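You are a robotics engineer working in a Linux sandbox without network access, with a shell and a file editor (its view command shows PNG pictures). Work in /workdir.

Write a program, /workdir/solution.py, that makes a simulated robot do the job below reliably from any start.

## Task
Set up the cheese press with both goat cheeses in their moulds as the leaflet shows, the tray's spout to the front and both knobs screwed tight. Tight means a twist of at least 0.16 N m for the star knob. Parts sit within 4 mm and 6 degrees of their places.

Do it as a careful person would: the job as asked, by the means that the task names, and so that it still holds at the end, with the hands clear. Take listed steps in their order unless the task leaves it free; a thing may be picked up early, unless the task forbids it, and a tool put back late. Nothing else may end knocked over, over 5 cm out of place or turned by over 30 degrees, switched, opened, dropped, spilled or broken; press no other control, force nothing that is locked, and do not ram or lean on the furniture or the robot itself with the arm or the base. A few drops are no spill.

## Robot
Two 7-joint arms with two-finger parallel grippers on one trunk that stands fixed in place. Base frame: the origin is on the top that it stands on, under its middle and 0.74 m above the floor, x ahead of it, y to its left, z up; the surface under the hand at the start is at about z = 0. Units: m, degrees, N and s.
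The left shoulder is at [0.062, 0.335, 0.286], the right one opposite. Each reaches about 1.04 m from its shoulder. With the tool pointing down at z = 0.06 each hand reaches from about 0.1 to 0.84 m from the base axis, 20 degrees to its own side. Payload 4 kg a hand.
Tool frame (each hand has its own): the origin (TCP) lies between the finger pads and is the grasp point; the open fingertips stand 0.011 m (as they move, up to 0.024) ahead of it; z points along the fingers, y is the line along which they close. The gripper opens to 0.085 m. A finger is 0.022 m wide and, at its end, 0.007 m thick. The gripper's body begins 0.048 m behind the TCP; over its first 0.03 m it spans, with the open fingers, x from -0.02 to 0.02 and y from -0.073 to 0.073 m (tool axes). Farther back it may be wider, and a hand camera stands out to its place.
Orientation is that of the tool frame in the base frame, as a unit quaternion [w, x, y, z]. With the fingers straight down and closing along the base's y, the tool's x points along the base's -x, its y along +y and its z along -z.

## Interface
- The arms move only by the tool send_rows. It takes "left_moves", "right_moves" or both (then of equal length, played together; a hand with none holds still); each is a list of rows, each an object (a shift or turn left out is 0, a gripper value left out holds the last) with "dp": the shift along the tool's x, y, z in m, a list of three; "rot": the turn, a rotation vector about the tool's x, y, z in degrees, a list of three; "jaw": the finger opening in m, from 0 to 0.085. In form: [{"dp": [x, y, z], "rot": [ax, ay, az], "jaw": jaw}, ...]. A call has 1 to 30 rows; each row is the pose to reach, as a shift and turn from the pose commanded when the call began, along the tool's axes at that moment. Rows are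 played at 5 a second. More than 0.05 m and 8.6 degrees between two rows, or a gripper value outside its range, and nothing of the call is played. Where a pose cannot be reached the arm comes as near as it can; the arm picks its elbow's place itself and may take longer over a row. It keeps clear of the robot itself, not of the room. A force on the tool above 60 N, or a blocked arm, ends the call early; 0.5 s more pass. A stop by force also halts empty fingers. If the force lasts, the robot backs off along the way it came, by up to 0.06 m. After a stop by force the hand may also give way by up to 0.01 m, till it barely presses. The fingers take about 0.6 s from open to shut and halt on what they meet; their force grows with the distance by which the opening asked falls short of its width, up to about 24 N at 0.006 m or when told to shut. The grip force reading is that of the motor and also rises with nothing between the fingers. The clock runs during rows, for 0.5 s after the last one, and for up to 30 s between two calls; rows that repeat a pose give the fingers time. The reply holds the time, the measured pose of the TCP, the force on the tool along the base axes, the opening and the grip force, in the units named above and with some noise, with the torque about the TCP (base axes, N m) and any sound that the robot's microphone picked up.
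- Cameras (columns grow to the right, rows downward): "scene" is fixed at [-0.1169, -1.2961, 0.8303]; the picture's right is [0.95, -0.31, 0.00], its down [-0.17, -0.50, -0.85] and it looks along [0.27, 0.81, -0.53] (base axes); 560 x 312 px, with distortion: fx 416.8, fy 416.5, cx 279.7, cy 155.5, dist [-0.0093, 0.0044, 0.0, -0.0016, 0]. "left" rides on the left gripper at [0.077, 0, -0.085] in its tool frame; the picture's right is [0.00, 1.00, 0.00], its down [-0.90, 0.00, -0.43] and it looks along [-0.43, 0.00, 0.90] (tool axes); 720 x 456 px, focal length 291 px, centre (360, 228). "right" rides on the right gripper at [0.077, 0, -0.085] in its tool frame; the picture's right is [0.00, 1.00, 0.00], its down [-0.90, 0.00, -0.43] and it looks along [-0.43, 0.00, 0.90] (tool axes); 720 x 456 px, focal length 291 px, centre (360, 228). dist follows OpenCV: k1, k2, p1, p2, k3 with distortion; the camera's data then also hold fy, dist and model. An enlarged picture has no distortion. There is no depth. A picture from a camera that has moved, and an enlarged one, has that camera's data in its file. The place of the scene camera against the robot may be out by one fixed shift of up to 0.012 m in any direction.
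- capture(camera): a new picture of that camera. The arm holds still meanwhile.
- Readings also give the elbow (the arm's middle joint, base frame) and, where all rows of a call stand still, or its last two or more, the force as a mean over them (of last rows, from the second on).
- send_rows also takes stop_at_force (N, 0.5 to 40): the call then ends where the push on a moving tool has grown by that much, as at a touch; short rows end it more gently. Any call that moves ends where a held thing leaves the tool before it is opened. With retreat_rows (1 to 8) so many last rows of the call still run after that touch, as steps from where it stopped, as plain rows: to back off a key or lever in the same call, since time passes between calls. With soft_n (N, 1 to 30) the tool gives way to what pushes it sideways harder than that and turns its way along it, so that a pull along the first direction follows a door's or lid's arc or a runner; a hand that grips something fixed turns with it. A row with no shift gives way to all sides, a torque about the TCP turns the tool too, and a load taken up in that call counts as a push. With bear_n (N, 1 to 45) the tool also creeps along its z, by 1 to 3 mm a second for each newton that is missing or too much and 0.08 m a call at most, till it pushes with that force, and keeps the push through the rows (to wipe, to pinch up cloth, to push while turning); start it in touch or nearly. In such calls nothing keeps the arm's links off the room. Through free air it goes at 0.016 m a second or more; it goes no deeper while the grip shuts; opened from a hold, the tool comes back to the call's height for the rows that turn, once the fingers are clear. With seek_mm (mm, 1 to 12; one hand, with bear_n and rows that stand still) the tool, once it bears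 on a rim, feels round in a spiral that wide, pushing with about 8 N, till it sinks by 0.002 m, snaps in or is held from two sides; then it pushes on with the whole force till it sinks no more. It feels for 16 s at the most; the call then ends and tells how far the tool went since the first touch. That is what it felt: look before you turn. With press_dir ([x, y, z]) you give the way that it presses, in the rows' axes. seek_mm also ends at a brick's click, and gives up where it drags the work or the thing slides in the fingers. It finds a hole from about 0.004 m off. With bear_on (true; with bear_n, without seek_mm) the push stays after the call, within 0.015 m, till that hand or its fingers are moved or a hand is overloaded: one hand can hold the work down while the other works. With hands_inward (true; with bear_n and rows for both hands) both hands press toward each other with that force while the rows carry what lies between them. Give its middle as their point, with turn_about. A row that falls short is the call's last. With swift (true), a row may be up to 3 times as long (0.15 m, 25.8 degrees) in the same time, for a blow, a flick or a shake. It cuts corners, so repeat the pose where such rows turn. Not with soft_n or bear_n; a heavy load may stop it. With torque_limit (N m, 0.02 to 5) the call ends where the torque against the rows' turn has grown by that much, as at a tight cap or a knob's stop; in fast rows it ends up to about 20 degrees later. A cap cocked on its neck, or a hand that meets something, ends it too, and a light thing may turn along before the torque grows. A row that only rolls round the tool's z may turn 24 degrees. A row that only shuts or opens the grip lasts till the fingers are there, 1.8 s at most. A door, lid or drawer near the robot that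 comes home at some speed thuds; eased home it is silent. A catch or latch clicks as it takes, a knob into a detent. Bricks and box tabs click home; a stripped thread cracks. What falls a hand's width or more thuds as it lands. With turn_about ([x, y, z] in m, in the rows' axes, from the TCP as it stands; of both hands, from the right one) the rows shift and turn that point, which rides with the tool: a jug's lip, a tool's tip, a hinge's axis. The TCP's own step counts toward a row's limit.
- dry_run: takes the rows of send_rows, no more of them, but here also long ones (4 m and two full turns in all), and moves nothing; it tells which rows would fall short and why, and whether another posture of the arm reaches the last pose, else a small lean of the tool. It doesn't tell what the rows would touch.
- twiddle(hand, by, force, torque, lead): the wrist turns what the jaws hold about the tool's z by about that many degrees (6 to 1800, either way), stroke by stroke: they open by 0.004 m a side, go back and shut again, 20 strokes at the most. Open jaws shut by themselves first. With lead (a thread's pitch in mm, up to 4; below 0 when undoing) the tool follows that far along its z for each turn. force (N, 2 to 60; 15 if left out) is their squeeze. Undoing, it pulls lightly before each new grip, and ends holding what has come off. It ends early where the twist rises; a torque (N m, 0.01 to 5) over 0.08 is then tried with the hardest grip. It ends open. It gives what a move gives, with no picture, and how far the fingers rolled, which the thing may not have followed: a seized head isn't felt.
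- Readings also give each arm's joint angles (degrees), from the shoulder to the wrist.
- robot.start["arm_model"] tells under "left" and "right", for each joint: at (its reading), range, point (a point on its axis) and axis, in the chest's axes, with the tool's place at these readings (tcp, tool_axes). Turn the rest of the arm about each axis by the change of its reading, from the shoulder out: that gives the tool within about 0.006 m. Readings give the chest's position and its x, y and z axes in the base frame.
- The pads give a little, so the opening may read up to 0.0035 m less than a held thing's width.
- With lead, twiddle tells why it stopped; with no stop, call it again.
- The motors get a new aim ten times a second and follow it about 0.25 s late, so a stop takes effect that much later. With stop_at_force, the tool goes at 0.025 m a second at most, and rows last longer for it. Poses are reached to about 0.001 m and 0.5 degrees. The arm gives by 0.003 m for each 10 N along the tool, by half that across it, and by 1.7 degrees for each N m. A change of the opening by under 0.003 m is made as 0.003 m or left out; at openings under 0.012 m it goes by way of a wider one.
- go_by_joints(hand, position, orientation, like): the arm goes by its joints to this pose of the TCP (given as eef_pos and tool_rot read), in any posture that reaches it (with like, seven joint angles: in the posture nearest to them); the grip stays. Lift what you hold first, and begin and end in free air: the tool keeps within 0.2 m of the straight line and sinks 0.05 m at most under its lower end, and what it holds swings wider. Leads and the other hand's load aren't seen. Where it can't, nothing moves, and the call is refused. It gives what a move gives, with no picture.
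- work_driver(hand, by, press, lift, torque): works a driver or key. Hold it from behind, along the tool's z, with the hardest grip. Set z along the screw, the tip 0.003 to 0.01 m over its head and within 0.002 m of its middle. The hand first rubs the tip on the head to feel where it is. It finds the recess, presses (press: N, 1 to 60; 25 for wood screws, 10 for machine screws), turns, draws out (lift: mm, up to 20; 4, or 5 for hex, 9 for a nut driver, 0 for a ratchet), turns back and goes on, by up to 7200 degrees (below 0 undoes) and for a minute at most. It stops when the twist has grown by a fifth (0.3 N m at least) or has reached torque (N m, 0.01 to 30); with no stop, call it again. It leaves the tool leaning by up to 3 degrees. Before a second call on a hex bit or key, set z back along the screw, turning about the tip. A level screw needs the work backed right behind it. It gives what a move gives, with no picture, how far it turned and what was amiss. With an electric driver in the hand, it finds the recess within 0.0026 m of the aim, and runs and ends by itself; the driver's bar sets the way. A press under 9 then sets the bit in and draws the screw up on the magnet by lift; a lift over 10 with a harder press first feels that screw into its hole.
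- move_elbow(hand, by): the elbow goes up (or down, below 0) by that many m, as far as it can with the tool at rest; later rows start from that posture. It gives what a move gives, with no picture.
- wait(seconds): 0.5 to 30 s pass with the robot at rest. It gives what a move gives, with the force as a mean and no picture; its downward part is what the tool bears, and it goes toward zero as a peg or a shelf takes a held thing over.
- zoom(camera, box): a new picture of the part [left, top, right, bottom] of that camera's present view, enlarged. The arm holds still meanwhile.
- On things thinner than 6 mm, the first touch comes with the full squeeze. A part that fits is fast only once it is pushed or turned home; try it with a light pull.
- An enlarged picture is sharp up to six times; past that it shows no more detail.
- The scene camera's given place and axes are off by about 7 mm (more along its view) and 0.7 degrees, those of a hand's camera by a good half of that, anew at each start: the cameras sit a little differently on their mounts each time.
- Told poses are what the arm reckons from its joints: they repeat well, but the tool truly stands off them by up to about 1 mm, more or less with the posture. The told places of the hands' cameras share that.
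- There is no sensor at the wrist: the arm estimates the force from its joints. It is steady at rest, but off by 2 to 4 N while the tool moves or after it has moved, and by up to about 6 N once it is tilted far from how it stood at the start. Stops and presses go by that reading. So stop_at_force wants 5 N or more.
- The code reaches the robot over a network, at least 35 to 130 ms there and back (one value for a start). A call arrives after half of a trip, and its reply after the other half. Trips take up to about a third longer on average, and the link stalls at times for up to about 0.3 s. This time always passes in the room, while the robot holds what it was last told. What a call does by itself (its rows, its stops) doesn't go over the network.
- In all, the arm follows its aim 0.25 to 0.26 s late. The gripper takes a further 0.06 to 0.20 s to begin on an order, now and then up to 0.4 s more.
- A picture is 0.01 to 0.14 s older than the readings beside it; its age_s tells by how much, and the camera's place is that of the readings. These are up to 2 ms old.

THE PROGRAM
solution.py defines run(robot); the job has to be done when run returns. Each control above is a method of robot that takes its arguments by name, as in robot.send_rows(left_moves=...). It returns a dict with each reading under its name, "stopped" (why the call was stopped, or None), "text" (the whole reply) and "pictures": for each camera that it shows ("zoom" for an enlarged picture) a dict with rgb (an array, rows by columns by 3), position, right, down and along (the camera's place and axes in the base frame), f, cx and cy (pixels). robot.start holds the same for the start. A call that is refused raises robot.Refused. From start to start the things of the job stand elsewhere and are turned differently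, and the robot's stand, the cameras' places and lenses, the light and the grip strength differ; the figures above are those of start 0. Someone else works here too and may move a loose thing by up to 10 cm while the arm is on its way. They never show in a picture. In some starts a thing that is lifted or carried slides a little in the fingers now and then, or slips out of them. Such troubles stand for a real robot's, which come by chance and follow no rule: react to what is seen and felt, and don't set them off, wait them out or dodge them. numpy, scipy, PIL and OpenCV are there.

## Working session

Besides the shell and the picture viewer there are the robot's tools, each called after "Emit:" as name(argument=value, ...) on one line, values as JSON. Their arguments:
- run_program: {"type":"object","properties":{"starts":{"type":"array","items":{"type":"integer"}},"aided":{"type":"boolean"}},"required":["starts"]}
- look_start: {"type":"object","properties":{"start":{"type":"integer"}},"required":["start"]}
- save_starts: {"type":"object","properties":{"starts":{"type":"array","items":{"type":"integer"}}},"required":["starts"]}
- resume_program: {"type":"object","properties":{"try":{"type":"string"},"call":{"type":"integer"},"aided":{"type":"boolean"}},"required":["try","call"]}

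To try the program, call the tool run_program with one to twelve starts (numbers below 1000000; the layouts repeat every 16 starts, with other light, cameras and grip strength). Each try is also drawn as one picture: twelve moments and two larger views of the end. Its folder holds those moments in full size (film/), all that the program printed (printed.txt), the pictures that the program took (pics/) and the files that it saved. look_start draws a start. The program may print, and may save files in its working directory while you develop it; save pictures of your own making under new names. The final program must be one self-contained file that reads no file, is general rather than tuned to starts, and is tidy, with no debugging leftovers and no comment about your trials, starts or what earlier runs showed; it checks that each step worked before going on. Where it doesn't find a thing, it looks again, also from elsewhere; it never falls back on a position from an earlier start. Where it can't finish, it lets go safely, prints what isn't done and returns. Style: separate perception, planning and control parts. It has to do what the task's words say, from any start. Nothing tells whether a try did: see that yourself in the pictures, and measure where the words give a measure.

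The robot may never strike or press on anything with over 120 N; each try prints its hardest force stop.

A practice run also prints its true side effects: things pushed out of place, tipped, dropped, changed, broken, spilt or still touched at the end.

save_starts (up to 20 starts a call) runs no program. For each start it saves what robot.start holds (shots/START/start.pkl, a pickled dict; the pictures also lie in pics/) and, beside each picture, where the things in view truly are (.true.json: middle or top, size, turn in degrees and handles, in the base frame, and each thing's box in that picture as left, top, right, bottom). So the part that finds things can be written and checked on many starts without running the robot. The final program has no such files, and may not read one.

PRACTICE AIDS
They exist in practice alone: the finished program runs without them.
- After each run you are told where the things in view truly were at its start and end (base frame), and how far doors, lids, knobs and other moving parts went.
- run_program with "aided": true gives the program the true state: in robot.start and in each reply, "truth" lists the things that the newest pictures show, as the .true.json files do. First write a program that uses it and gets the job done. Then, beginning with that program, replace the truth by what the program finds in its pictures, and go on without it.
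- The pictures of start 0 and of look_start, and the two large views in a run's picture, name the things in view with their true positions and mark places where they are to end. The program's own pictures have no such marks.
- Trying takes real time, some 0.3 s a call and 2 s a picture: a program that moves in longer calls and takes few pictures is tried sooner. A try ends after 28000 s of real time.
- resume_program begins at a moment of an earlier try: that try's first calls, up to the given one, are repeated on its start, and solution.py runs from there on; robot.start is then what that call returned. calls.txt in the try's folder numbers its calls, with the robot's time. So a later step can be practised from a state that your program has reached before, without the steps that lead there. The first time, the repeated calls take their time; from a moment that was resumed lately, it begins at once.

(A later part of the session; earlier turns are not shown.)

```bash
cd /workdir; cat src/50_control.py
```

```text
# ----------------------------------------------------------------------------
# Control
# ----------------------------------------------------------------------------

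MAX_ROWS = 30


class Setback(Exception):
    """A step did not go as planned."""


def paced(leg, step, swing):
    """Poses along a leg, a row apart, with a gentle start and end."""
    lengths = [max(norm(b[:3, 3] - a[:3, 3]) / step, norm(turn_between(a, b)) / swing, 1e-6)
               for a, b in zip(leg, leg[1:])]
    marks = np.r_[0, np.cumsum(lengths)]
    count = int(np.ceil(marks[-1] + 1)) if marks[-1] > 0.4 else 1
    speeds = np.ones(count)
    speeds[[0, -1]] = 0.5
    places = np.interp(np.cumsum(speeds) / speeds.sum() * marks[-1], marks, range(len(leg)))
    return [blend(leg[int(place)], leg[min(int(place) + 1, len(leg) - 1)], place % 1)
            for place in places]


class Rig:
    """The link to the robot, with its latest readings."""

    def __init__(self, robot):
        self.robot = robot
        self.readings = dict(robot.start)

    def call(self, control, **arguments):
        try:
            reply = getattr(self.robot, control)(**arguments)
        except self.robot.Refused as refusal:
            raise Setback(f"{control} was refused: {refusal}") from None
        self.readings.update(reply)
        return reply


class Arm:
    """One arm with its gripper and camera. The pose of its load is in the tool frame."""

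    def __init__(self, rig, name):
        self.rig = rig
        self.name = name
        self.reach = Reach(rig.readings, name)
        self.camera = Camera(rig.readings["pictures"][name])
        self.load = None

    def reading(self, name):
        return self.rig.readings[f"{self.name}_{name}"]

    @property
    def pose(self):
        w, x, y, z = self.reading("tool_rot")
        return frame(self.reading("eef_pos"), Rotation.from_quat((x, y, z, w)).as_matrix())

    @property
    def opening(self):
        return min(max(self.reading("gripper_width"), 0.0), OPEN)

    @property
    def joints(self):
        return self.reading("joint angles")

    @property
    def twist(self):
        return self.reach.twist(self.pose, self.reach.roll_sense * self.joints[6])

    @property
    def overhead(self):
        return overhead(self.reach, self.pose, bulk(OPEN, self.load))

    def view(self, picture):
        return View(self.camera, picture, self.reading("eef_pos"), self.opening)

    def look(self):
        return self.view(self.rig.call("capture", camera=self.name)["pictures"][self.name])

    def rows(self, poses, jaw=None):
        here, rows, last = self.pose, [], np.zeros(3)
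        for pose in poses:
            short = turn_between(here, pose)
            last = min(short, short - 360 * unit(short), key=lambda way: norm(way - last))
            rows.append({"dp": carry(inv(here), pose[:3, 3]).tolist(), "rot": last.tolist()})
        if jaw is not None:
            rows = [dict(row, jaw=float(jaw)) for row in rows]
        return {f"{self.name}_moves": rows}

    def can_follow(self, legs):
        poses = [pose for leg in legs for pose in leg[3:-1:3] + leg[-1:]]
        try:
            reply = self.rig.call("dry_run", **self.rows(poses))
        except Setback:
            return False
        return "fall short" not in reply["text"]

    def play(self, poses, jaw=None, **options):
        return self.rig.call("send_rows", **self.rows(poses, jaw), **options)

    def follow(self, legs, jaw=None):
        """Moves along the legs of a route, and checks that it got there."""
        step, swing = (0.03, 7.0) if self.load else (0.04, 7.5)
        batches = [[]]
        for leg in legs:
            poses = paced(leg, step, swing)
            for part in np.array_split(poses, -(-len(poses) // (MAX_ROWS - 1))):
                if len(batches[-1]) + len(part) >= MAX_ROWS:
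                    batches.append([])
                batches[-1].extend(part)
        batches[-1].append(batches[-1][-1])
        for poses in batches:
            start = self.pose
            reply = self.play(poses, jaw)
            if reply["stopped"]:
                self.back_off([start, *poses])
                raise Setback(f"the {self.name} arm was stopped: {reply['stopped']}")
            if (norm(self.pose[:3, 3] - poses[-1][:3, 3]) > 0.008
                    or norm(turn_between(self.pose, poses[-1])) > 4):
                raise Setback(f"the {self.name} arm fell short of a pose")

    def back_off(self, poses):
        """Goes a little way back along the poses on which it was stopped."""
        reached = np.argmin([norm(pose - self.pose) for pose in poses])
        self.play(paced([self.pose, *poses[max(reached - 2, 0):max(reached, 1)][::-1]], 0.02, 5))

    def move(self, goal, jaw=None):
        self.follow([[self.pose, goal]], jaw)

    def rise_to(self, z):
        goal = self.reach.lowered(at_height(self.pose, z))
        if goal[2, 3] > self.pose[2, 3] + 0.002:
            self.move(goal)

    def raise_elbow(self):
        """Brings an elbow that has swung sideways back up, where the planning takes it to be."""
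        if 45 < abs(self.joints[2]) < 100:
            self.rig.call("move_elbow", hand=self.name, by=0.3)
        if abs(self.joints[2]) > 40 and not self.load:
            self.rise_to(0.26)
            _, shoulder, _, elbow, _, wrist, _ = self.joints
            like = [self.reach.swing_sense * self.reach.azimuth(self.pose), shoulder, 0, elbow, 0,
                    wrist, self.reach.roll_sense * np.clip(self.twist, -170, 170)]
            with suppress(Setback):
                self.rig.call("go_by_joints", hand=self.name, position=self.reading("eef_pos"),
                              orientation=self.reading("tool_rot"), like=list(map(float, like)))

    def align(self, goal):
        """Moves to a pose close by, and works off what error is left."""
        for _ in range(3):
            self.move(goal)
            if gap(self.pose, goal) < 0.4 * MM:
                break

    def feel_towards(self, goal, force):
        """Moves slowly and straight to a pose, or till it touches. True if it touched."""
        poses = paced([self.pose, goal], max(0.004, norm(goal[:3, 3] - self.pose[:3, 3]) / 27), 2)
        stopped = self.play(poses + [goal], stop_at_force=force)["stopped"]
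        if stopped and "left the tool" in stopped:
            raise Setback(f"the {self.name} arm was stopped: {stopped}")
        return bool(stopped)

    def set_jaw(self, opening):
        self.rig.call("send_rows", **{f"{self.name}_moves": [{"jaw": float(opening)}] * 2})

    def grips(self, kind):
        """Whether the fingers bear on something as wide as this part."""
        grip = kind.grip
        return (abs(self.opening / MM - grip.width) < 3.6 and self.reading("grasp_force") > 1
                and self.opening / MM > grip.squeeze + 0.6)

    def screw(self, angle, torque):
        """Turns a knob down by this angle. True if it came up against the torque first."""
        reply = self.rig.call("twiddle", hand=self.name, by=float(angle), torque=torque, lead=PITCH)
        return bool(reply["stopped"]) or reply["fingers rolled"] < angle - 10
```

```bash
cd /workdir; cat src/60_job.py
```

```text
# ----------------------------------------------------------------------------
# The job
# ----------------------------------------------------------------------------

TORQUE = 0.25       # N m, with a margin over what counts as tight
RUN_DOWN = 1800     # degrees by which a knob is screwed on, which leaves it just short of the beam


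class Job:
    def __init__(self, robot):
        rig = Rig(robot)
        self.arms = [Arm(rig, name) for name in ("left", "right")]
        self.scene = Scene([arm.reach.shoulder for arm in self.arms])
        self.planner = Planner(self.scene, self.arms)
        self.first_views = [arm.view(robot.start["pictures"][arm.name]) for arm in self.arms]
        self.tight = False

    # Getting about

    def make_room(self, arm, legs):
        """Takes the other arm out of the way of this route."""
        idle = self.planner.other(arm)
        spots = self.planner.parkings(arm, [pose for leg in legs for pose in leg[::3]])
        if spots:
            idle.raise_elbow()
        for spot in spots[:6]:
            way = self.planner.route(idle, spot)
            if way and idle.can_follow(way):
                idle.follow(way)
                return

    def travel(self, arm, goal, jaw=None, onward=()):
        """Goes to a pose. False, without going, if it or the legs onward from it are out of reach."""
        arm.raise_elbow()
        legs, onward = self.planner.route(arm, goal), list(onward)
        if legs:
            self.make_room(arm, [*legs, *onward])
        if not legs or not arm.can_follow([*legs, *onward]):
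            _dbg("no way", arm.name, bool(legs), (goal[:3, 3] / MM).round(), round(arm.reach.twist(goal)))
            self.planner.failures.append((arm, goal))
            return False
        arm.follow(legs, jaw)
        return True

    def go_to_first(self, lookouts):
        """Goes to the first of these places that can be reached, and gives the view from there."""
        for _, arm, pose in lookouts[:12]:
            if self.travel(arm, pose, OPEN):
                return arm.look()
        raise Setback("no place to look from can be reached")

    # Finding things

    def search(self, found, limit):
        for _ in range(limit):
            if not found():
                self.scene.absorb(self.go_to_first(self.planner.lookouts()))

    def survey(self):
        """Finds the base, its front, the leaflet and, if they show, all the parts."""
        scene = self.scene
        for view in self.first_views:
            scene.table.absorb(view)
        while self.first_views:
            scene.absorb(self.first_views.pop(0))
        self.search(lambda: scene.complete() and scene.leaflet, 5)
        self.search(lambda: scene.base, 8)
        for _ in range(8):
            if scene.base and not scene.front_known:
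                scene.absorb(self.go_to_first(self.planner.base_lookouts()))
        if not scene.front_known:
            raise Setback("the front of the press was not found")

    def calibrate(self, arm):
        """Measures how a hand's camera sits, on the base or else on the largest part in reach."""
        scene = self.scene
        for thing in [scene.base] + sorted(scene.loose, key=lambda thing: -thing.kind.radius):
            poses = self.planner.calibration_poses(arm, thing)
            if poses and self.travel(arm, poses[0], OPEN, pairwise(poses)):
                views = [arm.look()]
                for pose in poses[1:]:
                    arm.move(pose)
                    views.append(arm.look())
                scene.absorb(views[1])
                target = min(scene.things(scene.robot), key=lambda other: (
                    other.kind is not thing.kind, gap(other.pose, thing.pose)))
                if calibrate(views, target, scene.things(target)):
                    scene.absorb(views[1])
                    return
        raise Setback(f"the {arm.name} camera could not be calibrated")

    # Taking a part

    def approach(self, picks):
        """Brings a hand over the first of these picks that it can carry out, and looks down."""
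        for pick in picks[:6]:
            arm = pick.arm
            if not arm.camera.calibrated:
                self.planner.failures.append((arm, pick.pose))
                self.calibrate(arm)
                self.planner.failures.clear()
                return None
            above = overhead(arm.reach, pick.pose, bulk(OPEN))
            onward = [[above, pick.pose]]
            if pick.place is not None:
                onward += self.planner.route(arm, pick.place, pick) or []
            if self.travel(arm, above, pick.thing.kind.grip.opening * MM, onward):
                self.scene.absorb(arm.look())
                return arm
        return None

    def come_over(self, kind):
        """Brings a hand over a part of this kind, following it if it has moved; gives the pick."""
        arm = None
        for _ in range(6):
            picks = self.planner.picks(kind)
            if not picks:
                self.scene.table.looks[:] = 0
                self.search(lambda: self.planner.picks(kind), 8)
                arm, picks = None, self.planner.picks(kind)
            if not picks:
                break
            for pick in picks:
                if (pick.arm is arm and pick.cost < picks[0].cost + 2.5
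                        and alike(pick.pose, arm.pose, 0.025, 20)):
                    return pick
            arm = self.approach(picks)
        raise Setback(f"no {kind.name} was found within reach")

    def close_on(self, arm, pose, hover, kind):
        """Lowers the open fingers round a part."""
        arm.move(raised(pose, hover))
        if arm.feel_towards(pose, 8) and arm.pose[2, 3] > pose[2, 3] + 0.003:
            raise Setback(f"the fingers met something on the way to the {kind.name}")
        arm.align(pose)

    def take(self, kind):
        pick = self.come_over(kind)
        arm, grip = pick.arm, kind.grip
        self.planner.failures.append((arm, pick.pose))
        hover = (kind.height - grip.tips + 12) * MM
        above = at_height(pick.pose, max(arm.pose[2, 3], pick.pose[2, 3] + hover))
        arm.follow([[arm.pose, above], [above, raised(pick.pose, hover)]])
        thing = settle(arm.look(), pick.thing, self.scene.things(pick.thing))
        self.scene.loose.remove(pick.thing)
        if thing is None:
            raise Setback(f"the {kind.name} is no longer there")
        _dbg("settle", kind.name, round(thing.merit, 2), (thing.pose[:3, 3] / MM).round(1), round(yaw_of(thing.pose), 1), ((thing.pose - pick.thing.pose)[:2, 3] / MM).round(1))
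        self.scene.loose.append(thing)
        pose = facing(thing.pose, yaw_of(pick.pose @ inv(pick.hold)), kind) @ pick.hold
        self.close_on(arm, pose, hover, kind)
        arm.set_jaw(grip.squeeze * MM)
        if not arm.grips(kind):
            raise Setback(f"the fingers did not close on the {kind.name}")
        self.scene.take_up(thing)
        arm.load = thing.moved(inv(arm.pose))
        arm.load.pose[1, 3] = 0  # the jaws centre it
        arm.move(raised(arm.pose, 0.025))
        self.check_load(arm, arm.look())
        self.planner.failures.pop()

    def check_load(self, arm, view):
        """Measures how the part lies in the fingers."""
        pose = held_pose(view, arm.load) if arm.grips(arm.load.kind) else None
        if pose is None:
            raise Setback(f"the {arm.load.kind.name} is not in the fingers as it should be")
        arm.load.pose = pose

    # Setting a part down

    def carry_to(self, arm, placings):
        """Carries the load to the first of these places that can be reached; gives key and pose."""
        for _, key, pose in placings[:6]:
            above = overhead(arm.reach, pose, bulk(OPEN, arm.load))
            halt = above if key is None else self.planner.sighting(arm, pose)
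            if self.travel(arm, halt, None, [[halt, above], [above, pose]]):
                return key, pose
        return None, None

    def sight_seat(self, arm, index):
        """Measures load and seat in one picture, and gives the tool pose that brings them together."""
        scene, kind, view = self.scene, arm.load.kind, arm.look()
        self.check_load(arm, view)
        load = arm.load.moved(view.tool)
        if not scene.track_press(view, [load]):
            raise Setback("the press is not in view")
        support = scene.support(kind, index)
        pose = None if support is scene.base else scene.measure(view, support, 0.6, [load])
        if pose is not None:
            support.pose = levelled(pose, support.pose[2, 3])
        seat = raised(scene.seat(kind, index), kind.grip.drop * MM)
        goal = facing(seat, yaw_of(load.pose), kind) @ hold_of(arm.load)
        if lean_of(goal) < 173 or self.planner.stance(arm, goal, arm.opening, 0.03) == np.inf:
            raise Setback(f"the {kind.name} has shifted too far in the fingers")
        return goal

    def insert(self, arm, index, planned):
        """Lowers the load from overhead onto its seat. True if it went home."""
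        grip = arm.load.kind.grip
        hover = (grip.entry - grip.drop + 7) * MM
        goal = self.sight_seat(arm, index)
        if gap(goal, planned) > 0.02:
            raise Setback("the press has moved")
        arm.move(at_height(goal, max(arm.pose[2, 3], goal[2, 3] + hover)))
        for offset in ((0, 0, 0), (0, 0, 0), (1, 0, 0), (-1, 0, 0), (0, 1, 0), (0, -1, 0)):
            for _ in range(3):
                arm.move(raised(goal, hover))
                goal = self.sight_seat(arm, index)
                if gap(goal, arm.pose) < 0.003:
                    break
            aim = goal @ frame(np.array(offset) * 1.2 * MM)
            arm.align(raised(aim, hover - 0.003))
            touched = arm.feel_towards(raised(aim, -0.004 * (not grip.drop)), 6)
            height = (arm.pose[2, 3] - goal[2, 3]) / MM
            _dbg("insert", arm.load.kind.name, touched, round(height, 1), ((arm.pose - goal)[:2, 3] / MM).round(1))
            if height < 2:
                return True
        arm.move(raised(goal, hover))
        return False

    def let_go(self, arm):
        """Opens the fingers and takes them up; gives the part where it was let go."""
        thing = arm.load.moved(arm.pose)
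        arm.set_jaw(thing.kind.grip.release * MM)
        arm.load = None
        arm.move(overhead(arm.reach, raised(arm.pose, 0.02), bulk(OPEN)))
        return thing

    def confirm(self, arm, thing, index):
        """Checks in pictures that a part that was let go sits on its seat."""
        scene, kind, pose = self.scene, thing.kind, None
        z = thing.pose[2, 3] if kind is KNOB else scene.seat(kind, index)[2, 3]
        for attempt in range(4):
            view = self.go_to_first(self.planner.base_lookouts()) if attempt else arm.look()
            seated = thing.at(at_height(facing(scene.seat(kind, index), yaw_of(thing.pose), kind), z))
            before = scene.base.pose
            scene.track_press(view, [seated])
            seated = seated.moved(scene.base.pose @ inv(before))
            seen = scene.measure(view, seated, 2.0)
            pose = pose if seen is None else seen
            if seen is not None and sits(seated, seen):
                scene.fitted[kind, index] = thing.at(levelled(seen, z))
                return
        if pose is not None:
            scene.loose.append(thing.at(levelled(pose, pose[2, 3])))
        raise Setback(f"the {kind.name} does not sit on its seat")

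    def set_down(self, arm, pose):
        """Lowers the load towards a tool pose till it bears, and lets go of it."""
        arm.move(at_height(pose, min(pose[2, 3] + 0.025, arm.pose[2, 3])))
        arm.feel_towards(raised(pose, -0.004), 5)
        thing = self.let_go(arm)
        self.scene.loose.append(thing.at(levelled(thing.pose, 0)))

    def put_aside(self, arm):
        """Stands the load on a free spot of the table, to be taken anew."""
        kind = arm.load.kind
        _, pose = self.carry_to(arm, self.planner.asides(arm, kind, inv(arm.load.pose)))
        if pose is None:
            raise Setback(f"there is no room to put the {kind.name} down")
        with suppress(Setback):
            self.check_load(arm, arm.look())
        self.set_down(arm, levelled(arm.pose @ arm.load.pose, 0) @ inv(arm.load.pose))

    def deliver(self, arm):
        kind = arm.load.kind
        index, pose = self.carry_to(arm, self.planner.seatings(arm, kind, hold_of(arm.load)))
        if pose is None or not self.insert(arm, index, pose):
            self.put_aside(arm)
            return
        if kind is KNOB:
            arm.screw(RUN_DOWN, TORQUE)
        self.confirm(arm, self.let_go(arm), index)

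    # Tightening

    def turn_knob(self, index):
        """Screws a knob a little further down. True if it has come tight."""
        scene, knob = self.scene, self.scene.fitted[KNOB, index]
        for _, arm, pose in self.planner.turnings(knob)[:6]:
            if not arm.camera.calibrated:
                self.calibrate(arm)
            above = overhead(arm.reach, raised(pose, 0.02), bulk(OPEN))
            if self.travel(arm, above, KNOB.grip.opening * MM, [[above, pose]]):
                break
        else:
            raise Setback("a knob is out of reach")
        view = arm.look()
        seen = scene.measure(view, knob, 1.5) if scene.track_press(view) else None
        if seen is None or gap(pose, knob.pose) > 0.02:
            raise Setback("a knob is not where it was")
        knob.pose = levelled(seen, seen[2, 3])
        pose = facing(knob.pose, yaw_of(pose), KNOB) @ hold_on(KNOB, 0, 0)
        self.close_on(arm, pose, 0.02, KNOB)
        tight = arm.screw(540, TORQUE)
        arm.move(above)
        return tight

    def tighten(self):
        """Turns the knobs by turns, so that the beam stays level, till one after the other holds."""
        held = False
        for visit in range(16):
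            holds = self.persist(lambda: self.turn_knob((visit + 1) % 2))
            if held and holds:
                self.tight = True
                return
            held = holds
        raise Setback("the knobs do not come tight")

    # The whole

    def recover(self):
        """After a setback: gives up a load that is lost, takes low hands up, and looks."""
        for arm in self.arms:
            lost = arm.load and not arm.grips(arm.load.kind)
            low = arm.pose[2, 3] < travel_height(arm.pose, bulk(OPEN, arm.load)) - 0.005
            if lost:
                arm.load = None
            if not arm.load and (lost or low):
                arm.set_jaw(min(arm.opening + 0.014, OPEN))
            if low:
                arm.move(arm.overhead)
            if not arm.load and (lost or low):
                self.scene.absorb(arm.look())

    def persist(self, step, attempts=4):
        """Carries out a step, and after a setback tries it again."""
        for _ in range(attempts):
            try:
                return step()
            except Setback as setback:
                _dbg("SETBACK", setback)
                trouble = setback
                with suppress(Setback):
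                    self.recover()
        raise trouble

    def fit_one(self, kind):
        """Takes a part and sets it in; a grip that fails twice is given up for a new one."""
        carrier = next((arm for arm in self.arms if arm.load), None)
        if carrier:
            self.put_aside(carrier)
        self.take(kind)
        carrier = next(arm for arm in self.arms if arm.load)
        self.persist(lambda: carrier.load and self.deliver(carrier), 2)

    def assemble(self):
        self.persist(self.survey, 2)
        for kind in PARTS:
            self.planner.failures.clear()
            for _ in range(4 * kind.count):
                if self.scene.free_seats(kind):
                    self.persist(lambda: self.fit_one(kind))
            if self.scene.free_seats(kind):
                raise Setback(f"a {kind.name} could not be fitted")
        self.tighten()

    def clear_hands(self):
        """Puts down what is still held, and takes both hands up and away from the work."""
        for arm in self.arms:
            with suppress(Setback):
                if arm.load:
                    self.persist(lambda: arm.load and self.put_aside(arm), 2)
            with suppress(Setback):
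                while arm.load and not arm.feel_towards(raised(arm.pose, -0.1), 5):
                    pass
                if arm.load:
                    self.let_go(arm)
            with suppress(Setback):
                arm.rise_to(0.33)

    def left_undone(self):
        missing = [f"{kind.name} not fitted" for kind in PARTS for _ in self.scene.free_seats(kind)]
        return missing + ["knobs not tight"] * (not self.tight)


def run(robot):
    job = Job(robot)
    try:
        job.assemble()
    except Setback as setback:
        print(f"Not done ({setback}): {', '.join(job.left_undone())}.")
    else:
        print("The press is set up and both knobs are tight.")
    job.clear_hands()
```

```bash
cd /workdir; cat src/30_perception.py src/32_fit.py
```

```text
# ----------------------------------------------------------------------------
# Perception: pictures
# ----------------------------------------------------------------------------

def table_colour(rgb):
    """Colour of the table top, the bluest large surface in a picture."""
    pixels = cv2.blur(rgb, (5, 5))[::3, ::3].reshape(-1, 3) + 2.0
    red, green, blue = np.log(pixels).T
    plain = (np.abs(green - (red + blue) / 2) < 0.12) & (green > np.percentile(green, 30))
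    bluest = np.percentile((blue - red)[plain], 85)
    return np.median(pixels[plain & (np.abs(blue - red - bluest) < 0.08)], axis=0)


class Camera:
    """What is known of a hand's camera: its colour balance and how it sits on its mount."""

    def __init__(self, picture):
        self.white = table_colour(picture["rgb"])
        self.lens = {key: picture[key] for key in ("f", "cx", "cy")}
        self.size = picture["rgb"].shape[1::-1]
        self.correction = np.zeros(6)
        self.calibrated = False


class Sight:
    """The geometry of a camera at one pose of its hand."""

    def __init__(self, camera, tool, opening, lens=None):
        lens = lens or camera.lens
        self.camera = camera
        self.tool = tool
        self.gripper = gripper_shape(opening)
        self.focal = lens["f"]
        self.centre = np.array([lens["cx"], lens["cy"]]) - 0.5

    @property
    def pose(self):
        return self.tool @ CAMERA_MOUNT @ nudge(self.camera.correction)

    @property
    def eye(self):
        return self.pose[:3, 3]

    def project(self, points, pose=None):
        local = carry(inv(self.pose if pose is None else pose), points)
        return local[..., :2] / np.maximum(local[..., 2:], 1e-3) * self.focal + self.centre

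    def rays(self, pixels):
        flat = (pixels - self.centre) / self.focal
        return np.c_[flat, np.ones(len(flat))] @ self.pose[:3, :3].T

    def shows(self, points):
        """Which points are in the picture and clear of the gripper."""
        pixels = self.project(points)
        shown = ((pixels > 4) & (pixels < np.subtract(self.camera.size, 5))).all(1)
        inverse = inv(self.tool)
        margin = (1.0 if self.camera.calibrated else 5.0) * MM
        shown[shown] = ~self.gripper.hides(carry(inverse, self.eye),
                                           carry(inverse, points[shown]), margin)
        return shown


class View(Sight):
    """A picture of a hand's camera."""

    def __init__(self, camera, picture, position, opening):
        axes = np.transpose([picture["right"], picture["down"], picture["along"]])
        rotation = Rotation.from_matrix(axes).as_matrix() @ CAMERA_MOUNT[:3, :3].T
        super().__init__(camera, frame(position, rotation), opening, picture)
        balanced = ((picture["rgb"] + 2.0) / camera.white).astype(np.float32)
        self.image = cv2.GaussianBlur(balanced, (0, 0), 0.8)
        self.glare = (picture["rgb"][..., :2].min(2) > 245).astype(np.uint8)

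    @cached_property
    def tint(self):
        red, green, blue = np.moveaxis(np.log(self.image), 2, 0)
        return np.dstack([red - blue, green - (red + blue) / 2, (red + green + blue) / 3])

    @cached_property
    def slopes(self):
        return [cv2.Sobel(self.image, -1, *order) / 8 for order in ((1, 0), (0, 1))]

    @cached_property
    def grain(self):
        """The slope that noise alone gives, and that an edge has to stand out from."""
        return max(np.median(norm(self.slopes[0][::4, ::4], axis=2)), 0.005)

    @cached_property
    def open_part(self):
        """Mask of the picture without the gripper."""
        width, height = self.camera.size
        pixels = np.stack(np.meshgrid(np.arange(2, width, 4), np.arange(2, height, 4)), -1)
        shown = self.shows(self.eye + 0.4 * self.rays(pixels.reshape(-1, 2)))
        return cv2.resize(shown.reshape(pixels.shape[:2]).astype(np.uint8), (width, height))

    def mask(self, colour):
        low, high = np.transpose(colour)
        mask = cv2.inRange(self.tint, low, high) // 255
        return mask | self.glare if colour in (GREY, PAPER, STEEL, CREAM) else mask

    def table_points(self):
        """Points, on the table's plane, of the outlines of the large table-coloured areas."""
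        mask = cv2.morphologyEx(self.mask(TABLE) & self.open_part, cv2.MORPH_OPEN, np.ones((7, 7)))
        outlines = cv2.findContours(mask, cv2.RETR_EXTERNAL, cv2.CHAIN_APPROX_SIMPLE)[0]
        pixels = [line[:, 0] for line in outlines if cv2.contourArea(line) > 6000]
        rays = unit(self.rays(np.vstack(pixels + [np.zeros((0, 2))])))
        rays = rays[rays[:, 2] < -0.35]
        return (self.eye - rays * self.eye[2] / rays[:, 2:])[:, :2]


def sample(image, pixels):
    """An image's values at an array of pixels with two leading axes."""
    return cv2.remap(image, pixels.astype(np.float32), None, cv2.INTER_LINEAR)

# ----------------------------------------------------------------------------
# Perception: fitting models to pictures
# ----------------------------------------------------------------------------

STEP = 0.5  # pixels between the samples across an edge


def unhidden(view, points, things, margin=0.5 * MM):
    seen = view.shows(points)
    for thing in things:
        seen[seen] = ~thing.hides(view.eye, points[seen], margin)
    return seen


class Edges:
    """The visible edges of some things, and where the picture has edges near them."""

    def __init__(self, view, things, others, reach):
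        points, tangents, self.total = [], [], 0
        for thing in things:
            local, along = thing.kind.shape.edges(carry(inv(thing.pose), view.eye))
            placed = carry(thing.pose, local)
            seen = unhidden(view, placed, [other for other in things + others if other is not thing])
            points.append(placed[seen])
            tangents.append(along[seen] @ thing.pose[:3, :3].T)
            self.total += len(local)
        self.view = view
        self.points = np.vstack(points)
        self.pixels = view.project(self.points)
        along = unit(view.project(self.points + 1e-4 * np.vstack(tangents)) - self.pixels)
        self.normals = np.c_[-along[:, 1], along[:, 0]]
        self.steps = np.arange(-np.ceil(reach), np.ceil(reach) + STEP / 2, STEP)
        if len(self.points):
            self.weights, self.offsets = self.peaks(along)

    def peaks(self, along):
        """For each sample across each edge: how clearly an edge peaks there, and just where."""
        pixels = self.pixels[:, None] + self.steps[:, None] * self.normals[:, None]
        right, down = (sample(slope, pixels) for slope in self.view.slopes)
        across, aslant = (norm(right * way[:, None, :1] + down * way[:, None, 1:], axis=2)
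                          for way in (self.normals, along))
        before, after = np.roll(across, 2, axis=1), np.roll(across, -2, axis=1)
        peak = (across >= np.roll(across, 1, axis=1)) & (across > np.roll(across, -1, axis=1))
        peak &= (across > before) & (across > after) & (across > 1.7 * aslant)
        peak[:, :2] = peak[:, -2:] = False
        clear = np.maximum(across - 2 * self.view.grain, 0)
        bend = np.minimum(before - 2 * across + after, -1e-9)
        return peak * clear / (clear + 0.012), self.steps + STEP * (before - after) / bend

    def shift_by(self, motion):
        """How far each edge moves along its normal when the things make this motion."""
        return ((self.view.project(carry(motion, self.points)) - self.pixels) * self.normals).sum(1)

    def agreement(self, shifts, blur):
        """For each row of shifts, how well the shifted edges meet the picture's."""
        spread = np.exp(-0.5 * ((self.steps[:, None] - self.steps) / blur) ** 2)
        near = np.minimum(self.weights @ spread, 1)
        index = np.clip(np.rint((shifts - self.steps[0]) / STEP), 0, len(self.steps) - 1)
        return near[np.arange(len(self.points)), index.astype(int)].mean(-1)

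    def nearest(self, blur):
        """The offset of the picture's edge that belongs to each point, and its weight."""
        merit = self.weights * np.exp(-0.5 * (self.offsets / blur) ** 2)
        pick = np.arange(len(self.points)), merit.argmax(1)
        return self.offsets[pick] * (merit[pick] > 0), merit[pick]


@dataclass
class Fit:
    pose: np.ndarray
    support: float      # share of the visible edges that the picture bears out
    visible: float      # share of the edges that are in view
    doubt: float = np.inf   # mm by which an error of one pixel leaves its place open
    edges: Edges = None


def fit(view, things, spread, others=(), pivot=None):
    """Moves the things, as one body, till their edges meet the picture's; fits the first's pose.

    `spread` is the uncertainty, in mm and degrees, in the axes of `pivot` or of the first thing.
    """
    guess, spread, others = things[0].pose, np.array(spread, float), list(others)
    pivot = guess if pivot is None else pivot
    pixel = view.focal * MM / max(norm(guess[:3, 3] - view.eye), 0.05)
    size = max(norm(spread[:3]), np.radians(norm(spread[3:])) * things[0].kind.radius) * pixel
    random = np.random.default_rng(0)
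    change = np.zeros(6)

    def motion(six):
        return pivot @ nudge(six) @ inv(pivot)

    def edges_at(six, reach):
        edges = Edges(view, [thing.moved(motion(six)) for thing in things], others, reach)
        if len(edges.points) < 12:
            return edges, None
        undo = inv(motion(six))
        return edges, np.transpose([edges.shift_by(motion(six + 0.1 * axis) @ undo) / 0.1
                                    for axis in np.eye(6)])

    for scale in (1.0, 0.4, 0.15):
        edges, slopes = edges_at(change, 3 * scale * size + 3)
        if slopes is None:
            return Fit(guess, 0.0, 0.0)
        trials = random.normal(size=(3000, 6)) * spread * scale
        trials[0] = 0
        score = edges.agreement(trials @ slopes.T, max(0.2 * scale * size, 0.6))
        change = change + trials[np.argmax(score - 0.004 * (((change + trials) / spread) ** 2).sum(1))]
    for blur in (1.5, 1.0, 0.8, 0.8):
        edges, slopes = edges_at(change, 4)
        if slopes is None:
            return Fit(guess, 0.0, 0.0)
        offsets, weights = edges.nearest(blur)
        change = change + np.linalg.solve((slopes.T * weights) @ slopes + np.diag(spread ** -2.0),
                                          slopes.T @ (weights * offsets) - change / spread ** 2)
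    doubt = np.sqrt(np.diag(inv(slopes.T @ slopes + np.diag(spread ** -2.0)))[:2].max())
    return Fit(motion(change) @ guess, weights.mean(), len(weights) / edges.total, doubt, edges)


def colour_share(view, thing, others=()):
    """How well a thing has its colour where it should, and lacks it where it should not."""
    mask, share = view.mask(thing.kind.colour).astype(np.float32), 1.0
    for wanted, probes in ((1, thing.kind.probes), (0, thing.kind.blanks)):
        points = carry(thing.pose, np.reshape(probes, (-1, 3)) * MM)
        points = points[unhidden(view, points, others)]
        if len(points):
            share *= 1 - np.abs(sample(mask, view.project(points)[None]) - wanted).mean()
        elif wanted:
            return 0.0
    return share


# ----------------------------------------------------------------------------
# Perception: finding parts on the table
# ----------------------------------------------------------------------------

BINS = 12  # directions of edges


class Plan:
    """A picture as seen from straight above, on level planes, over a stretch of the table."""

    def __init__(self, view, low, high, cell):
        self.view, self.low, self.cell = view, np.array(low), cell
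        axes = [np.arange(start, end, cell) for start, end in zip(low, high)]
        self.spots = np.stack(np.meshgrid(*axes, indexing="ij"), -1)
        self.layers = {}

    def pixels(self, z):
        return self.view.project(np.dstack([self.spots, np.full(self.spots.shape[:2], z)]))

    def colour(self, colour, z, wanted):
        """Where the colour is, or where it is not; undecided where the picture does not tell."""
        if (colour, z, wanted) not in self.layers:
            pixels = self.pixels(z)
            shown = sample(self.view.open_part, pixels) > 0
            right = sample(self.view.mask(colour), pixels) == wanted
            self.layers[colour, z, wanted] = np.where(shown, right, 0.75).astype(np.float32)
        return self.layers[colour, z, wanted]

    def edges(self, z):
        """For each direction, how clearly an edge of that direction runs near each spot."""
        if z not in self.layers:
            pixels = self.pixels(z)
            flat = sample(self.view.image, pixels)
            x, y = (cv2.Sobel(flat, -1, *order) / 8 for order in ((0, 1), (1, 0)))
            double = (x * x - y * y).sum(2) + 2j * (x * y).sum(2)
            clear = np.maximum(np.sqrt(np.abs(double)) - 2 * self.view.grain, 0)
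            clear, angle = clear / (clear + 0.03), np.angle(double)
            shown = cv2.erode(sample(self.view.open_part, pixels), np.ones((3, 3))) > 0
            layers = [clear * np.maximum(np.cos(angle - 2 * np.pi * index / BINS), 0) ** 4
                      for index in range(BINS)]
            self.layers[z] = [cv2.blur(np.where(shown, layer, 0.2).astype(np.float32), (2, 2),
                                       anchor=(0, 0)) for layer in layers]
        return self.layers[z]

    def gather(self, layers, offsets):
        """At each spot, the mean over the layers of their values at the offsets from it."""
        total = np.zeros(self.spots.shape[:2], np.float32)
        rows, columns = total.shape
        for layer, (down, right) in zip(layers, offsets.astype(int)):
            if abs(down) < rows and abs(right) < columns:
                total[max(-down, 0):rows - max(down, 0), max(-right, 0):columns - max(right, 0)] += \
                    layer[max(down, 0):rows + min(down, 0), max(right, 0):columns + min(right, 0)]
        return total / len(offsets)

    def proposals(self, kind, level, allowed):
        """The likeliest poses, among the allowed spots, of a thing that stands at this level."""
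        shape = kind.shape
        chosen = np.flatnonzero(np.isin((shape.points[:, 2] / MM).round(1), kind.outline))
        chosen = chosen[np.linspace(0, len(chosen) - 1, 56).astype(int)]
        points, tangents = shape.points[chosen], shape.tangents[chosen]
        paints = [(np.array(probes) * MM,
                   [self.colour(kind.colour, level + z * MM, wanted) for _, _, z in probes])
                  for wanted, probes in ((1, kind.probes), (0, kind.blanks)) if probes]
        turns = np.arange(0, kind.period or 1, np.degrees(1.5 * self.cell / (kind.radius * MM)))
        best = np.zeros(self.spots.shape[:2], np.float32)
        best_yaw = np.zeros_like(best)
        for yaw in turns:
            turned = turn((0, 0, yaw)).T
            along = tangents @ turned
            bins = np.rint(np.arctan2(along[:, 0], -along[:, 1]) / np.pi * BINS).astype(int) % BINS
            layers = [self.edges(round(level + z, 4))[index] for z, index in zip(points[:, 2], bins)]
            score = self.gather(layers, np.floor((points @ turned)[:, :2] / self.cell))
            for probes, layers in paints:
                score *= self.gather(layers, np.rint((probes @ turned)[:, :2] / self.cell))
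            best_yaw[score > best] = yaw
            best = np.maximum(best, score)
        best *= allowed
        poses = []
        for _ in range(kind.count + 3):
            spot = np.unravel_index(best.argmax(), best.shape)
            if best[spot] > 0.12:
                poses.append(upright(*self.spots[spot], level, best_yaw[spot]))
            best[norm(self.spots - self.spots[spot], axis=2) < max(0.02, kind.radius * MM / 3)] = 0
        return poses


def settle(view, thing, others=(), doubt=3.0):
    """Fits a thing that stands upright at a known level; None if the picture does not bear it out.

    `doubt` is that of its place, in mm.
    """
    kind = thing.kind
    depth = 0.6 if view.camera.calibrated else 4.0
    swing = np.degrees(doubt / kind.radius) if kind.period else 0.01
    result = fit(view, [thing], (doubt, doubt, depth, 0.15, 0.15, swing), others)
    colour = colour_share(view, thing.at(result.pose), others)
    if result.support < 0.48 or result.visible < 0.25 or colour < 0.5:
        return None
    middle = carry(result.pose, (0, 0, kind.outline[0] * MM))
    rise = thing.pose[2, 3] - result.pose[2, 3]
    spot = middle + (view.eye - middle) * rise / (view.eye[2] - middle[2])
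    return Thing(kind, upright(*spot[:2], thing.pose[2, 3], yaw_of(result.pose)),
                 result.support * min(result.visible + 0.2, 1) * min(colour + 0.25, 1))


def overlap(first, second):
    """Whether two things would have to share some space."""
    def core(thing):
        points = thing.kind.shape.points * (0.6, 0.6, 0)
        return carry(thing.pose, np.vstack([points, (0, 0, 0)]) + (0, 0, 0.003))

    return (gap(first.pose, second.pose) < 0.03 or first.distance(core(second)).min() < 0
            or second.distance(core(first)).min() < 0)


def plan_of(view, table, cell):
    """The stretch of the table that a picture shows well."""
    around = 1.2 * view.eye[2] + 0.1
    low = np.maximum(table.corners.min(0) - 0.12, view.eye[:2] - around)
    high = np.minimum(table.corners.max(0) + 0.12, view.eye[:2] + around)
    return Plan(view, low, np.maximum(high, low + 0.05), cell)


def detect(plan, kind, table, others):
    """The things of one kind that a picture shows standing on the table, clear of the others."""
    spots = np.c_[plan.spots.reshape(-1, 2), np.full(plan.spots.size // 2, 0.003)]
    limits = [[-0.03], [0.1]] if kind is LEAFLET else 0
    allowed = (table.overhang(spots) < limits).all(0)
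    for other in others:
        near = allowed & (norm(spots[:, :2] - other.pose[:2, 3], axis=1) < other.kind.radius * MM)
        allowed[near] = other.distance(spots[near]) > 0.01
    found = [settle(plan.view, Thing(kind, pose), others, plan.cell / MM) for level in kind.levels
             for pose in plan.proposals(kind, level * MM, allowed.reshape(plan.spots.shape[:2]))]
    kept = []
    for thing in sorted(filter(None, found), key=lambda thing: -thing.merit):
        if (thing.merit > (0.3 if kind is LEAFLET else 0.48)
                and not any(overlap(thing, other) for other in kept + others)):
            kept.append(thing)
    return kept


# ----------------------------------------------------------------------------
# Perception: the camera on its mount, the front of the press, the part in the hand
# ----------------------------------------------------------------------------

def calibrate(views, thing, others):
    """Works out how a camera sits on its hand from views of one thing. True if they agree."""
    camera = views[0].camera
    prior = np.r_[6, 6, 6, 1, 1, 1, 10, 10, 3, np.full(3 * len(views), 0.25)]
    values = np.r_[camera.correction, np.zeros(len(prior) - 6)]

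    def placed(values):
        return thing.pose @ nudge((*values[6:8], 0, 0, 0, values[8]))

    for spread in ((7, 7, 5, 0.5, 0.5, 2), (1, 1, 1, 0.2, 0.2, 0.4)):
        matches = []
        for index, view in enumerate(views):
            result = fit(view, [thing.at(placed(values))], spread, others)
            if result.support > 0.45 and result.visible > 0.3:
                edges = result.edges
                offsets, weights = edges.nearest(0.8)
                matches.append((index, carry(inv(result.pose), edges.points), edges.normals,
                                edges.pixels + offsets[:, None] * edges.normals, weights))
        if len(matches) < 3:
            break

        def misses(values):
            for index, points, normals, pixels, weights in matches:
                eye = shifted(views[index].tool @ CAMERA_MOUNT @ nudge(values[:6]),
                              values[9 + 3 * index:12 + 3 * index] * MM)
                seen = views[index].project(carry(placed(values), points), eye)
                yield ((seen - pixels) * normals).sum(1) * np.sqrt(weights)

        values = least_squares(lambda values: np.concatenate([*misses(values), values / prior]),
                               values, method="lm").x
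        camera.correction = values[:6]
    else:
        _dbg("calibrated", thing.kind.name, len(matches), values.round(2), np.concatenate([*misses(values)]).std())
        camera.calibrated = np.concatenate([*misses(values)]).std() < 0.7 and max(abs(values[9:])) < 2
    if not camera.calibrated:
        camera.correction = np.zeros(6)
    return camera.calibrated


def face_points(base, side):
    """Points on a long face of the base: where its two labels would be, and between them."""
    labels = [(x, side * 62, z) for x, z in product(np.r_[-90:-29:5, 30:91:5], (12, 16, 20))]
    plain = [(x, side * 62, z) for x, z in product(np.r_[-16:17:4, -108, 108], (12, 16, 20))]
    return [carry(base.pose, np.array(points) * MM) for points in (labels, plain)]


def face_in_view(sight, base, side, others):
    """How squarely and how wholly a long face shows, from 0 to 1."""
    labels, plain = face_points(base, side)
    facing = side * unit(sight.eye - labels.mean(0)) @ base.pose[:3, 1]
    return facing * min(unhidden(sight, points, others, 3 * MM).mean() for points in (labels, plain))


def label_sign(view, base, side, others):
    """1 if this long face shows the brass labels, -1 if it is plain, 0 if that is unclear."""
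    if face_in_view(view, base, side, others) < 0.25:
        return 0
    shown = [points[unhidden(view, points, others, 3 * MM)] for points in face_points(base, side)]
    labels, plain = (sample(view.tint, view.project(points)[None])[0, :, 0] for points in shown)
    low, middle, high = np.percentile(labels, (25, 50, 75)) - np.median(plain)
    _dbg("labels", side, round(low, 2), round(middle, 2), round(high, 2), round(np.median(plain), 2))
    return 1 if middle > 0.2 else -1 if max(-low, high) < 0.1 else 0


def held_pose(view, load):
    """The pose in the tool frame of the part in the fingers; None if it is not seen there."""
    guess = load.moved(view.tool)
    pads = view.tool @ frame((0, 0, fingertip(load.kind.grip.width * MM) - 0.007))
    roll = 6 if load.kind is KNOB else 0.5
    firm, *slid = (fit(view, [guess], spread, pivot=pads) for spread in (
        (1, 0.5, 0.7, 0.3, 0.7, roll), (3, 0.5, 3, 0.4, 4, roll), (6, 0.5, 5, 0.4, 10, roll)))
    best = max(slid, key=lambda result: result.support)
    best = best if best.support > firm.support + 0.05 else firm
    _dbg("held", load.kind.name, [round(r.support, 2) for r in (firm, *slid)], round(best.visible, 2), round(colour_share(view, guess.at(best.pose)), 2), ((inv(view.tool) @ best.pose)[:3, 3] / MM - load.pose[:3, 3] / MM).round(2), (view.tool[:3, :3].T @ guess.pose[:3, :3] @ turn_between(guess.pose, best.pose)).round(2))
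    if best.support < 0.42 or colour_share(view, guess.at(best.pose)) < 0.5:
        return None
    return inv(view.tool) @ best.pose
```

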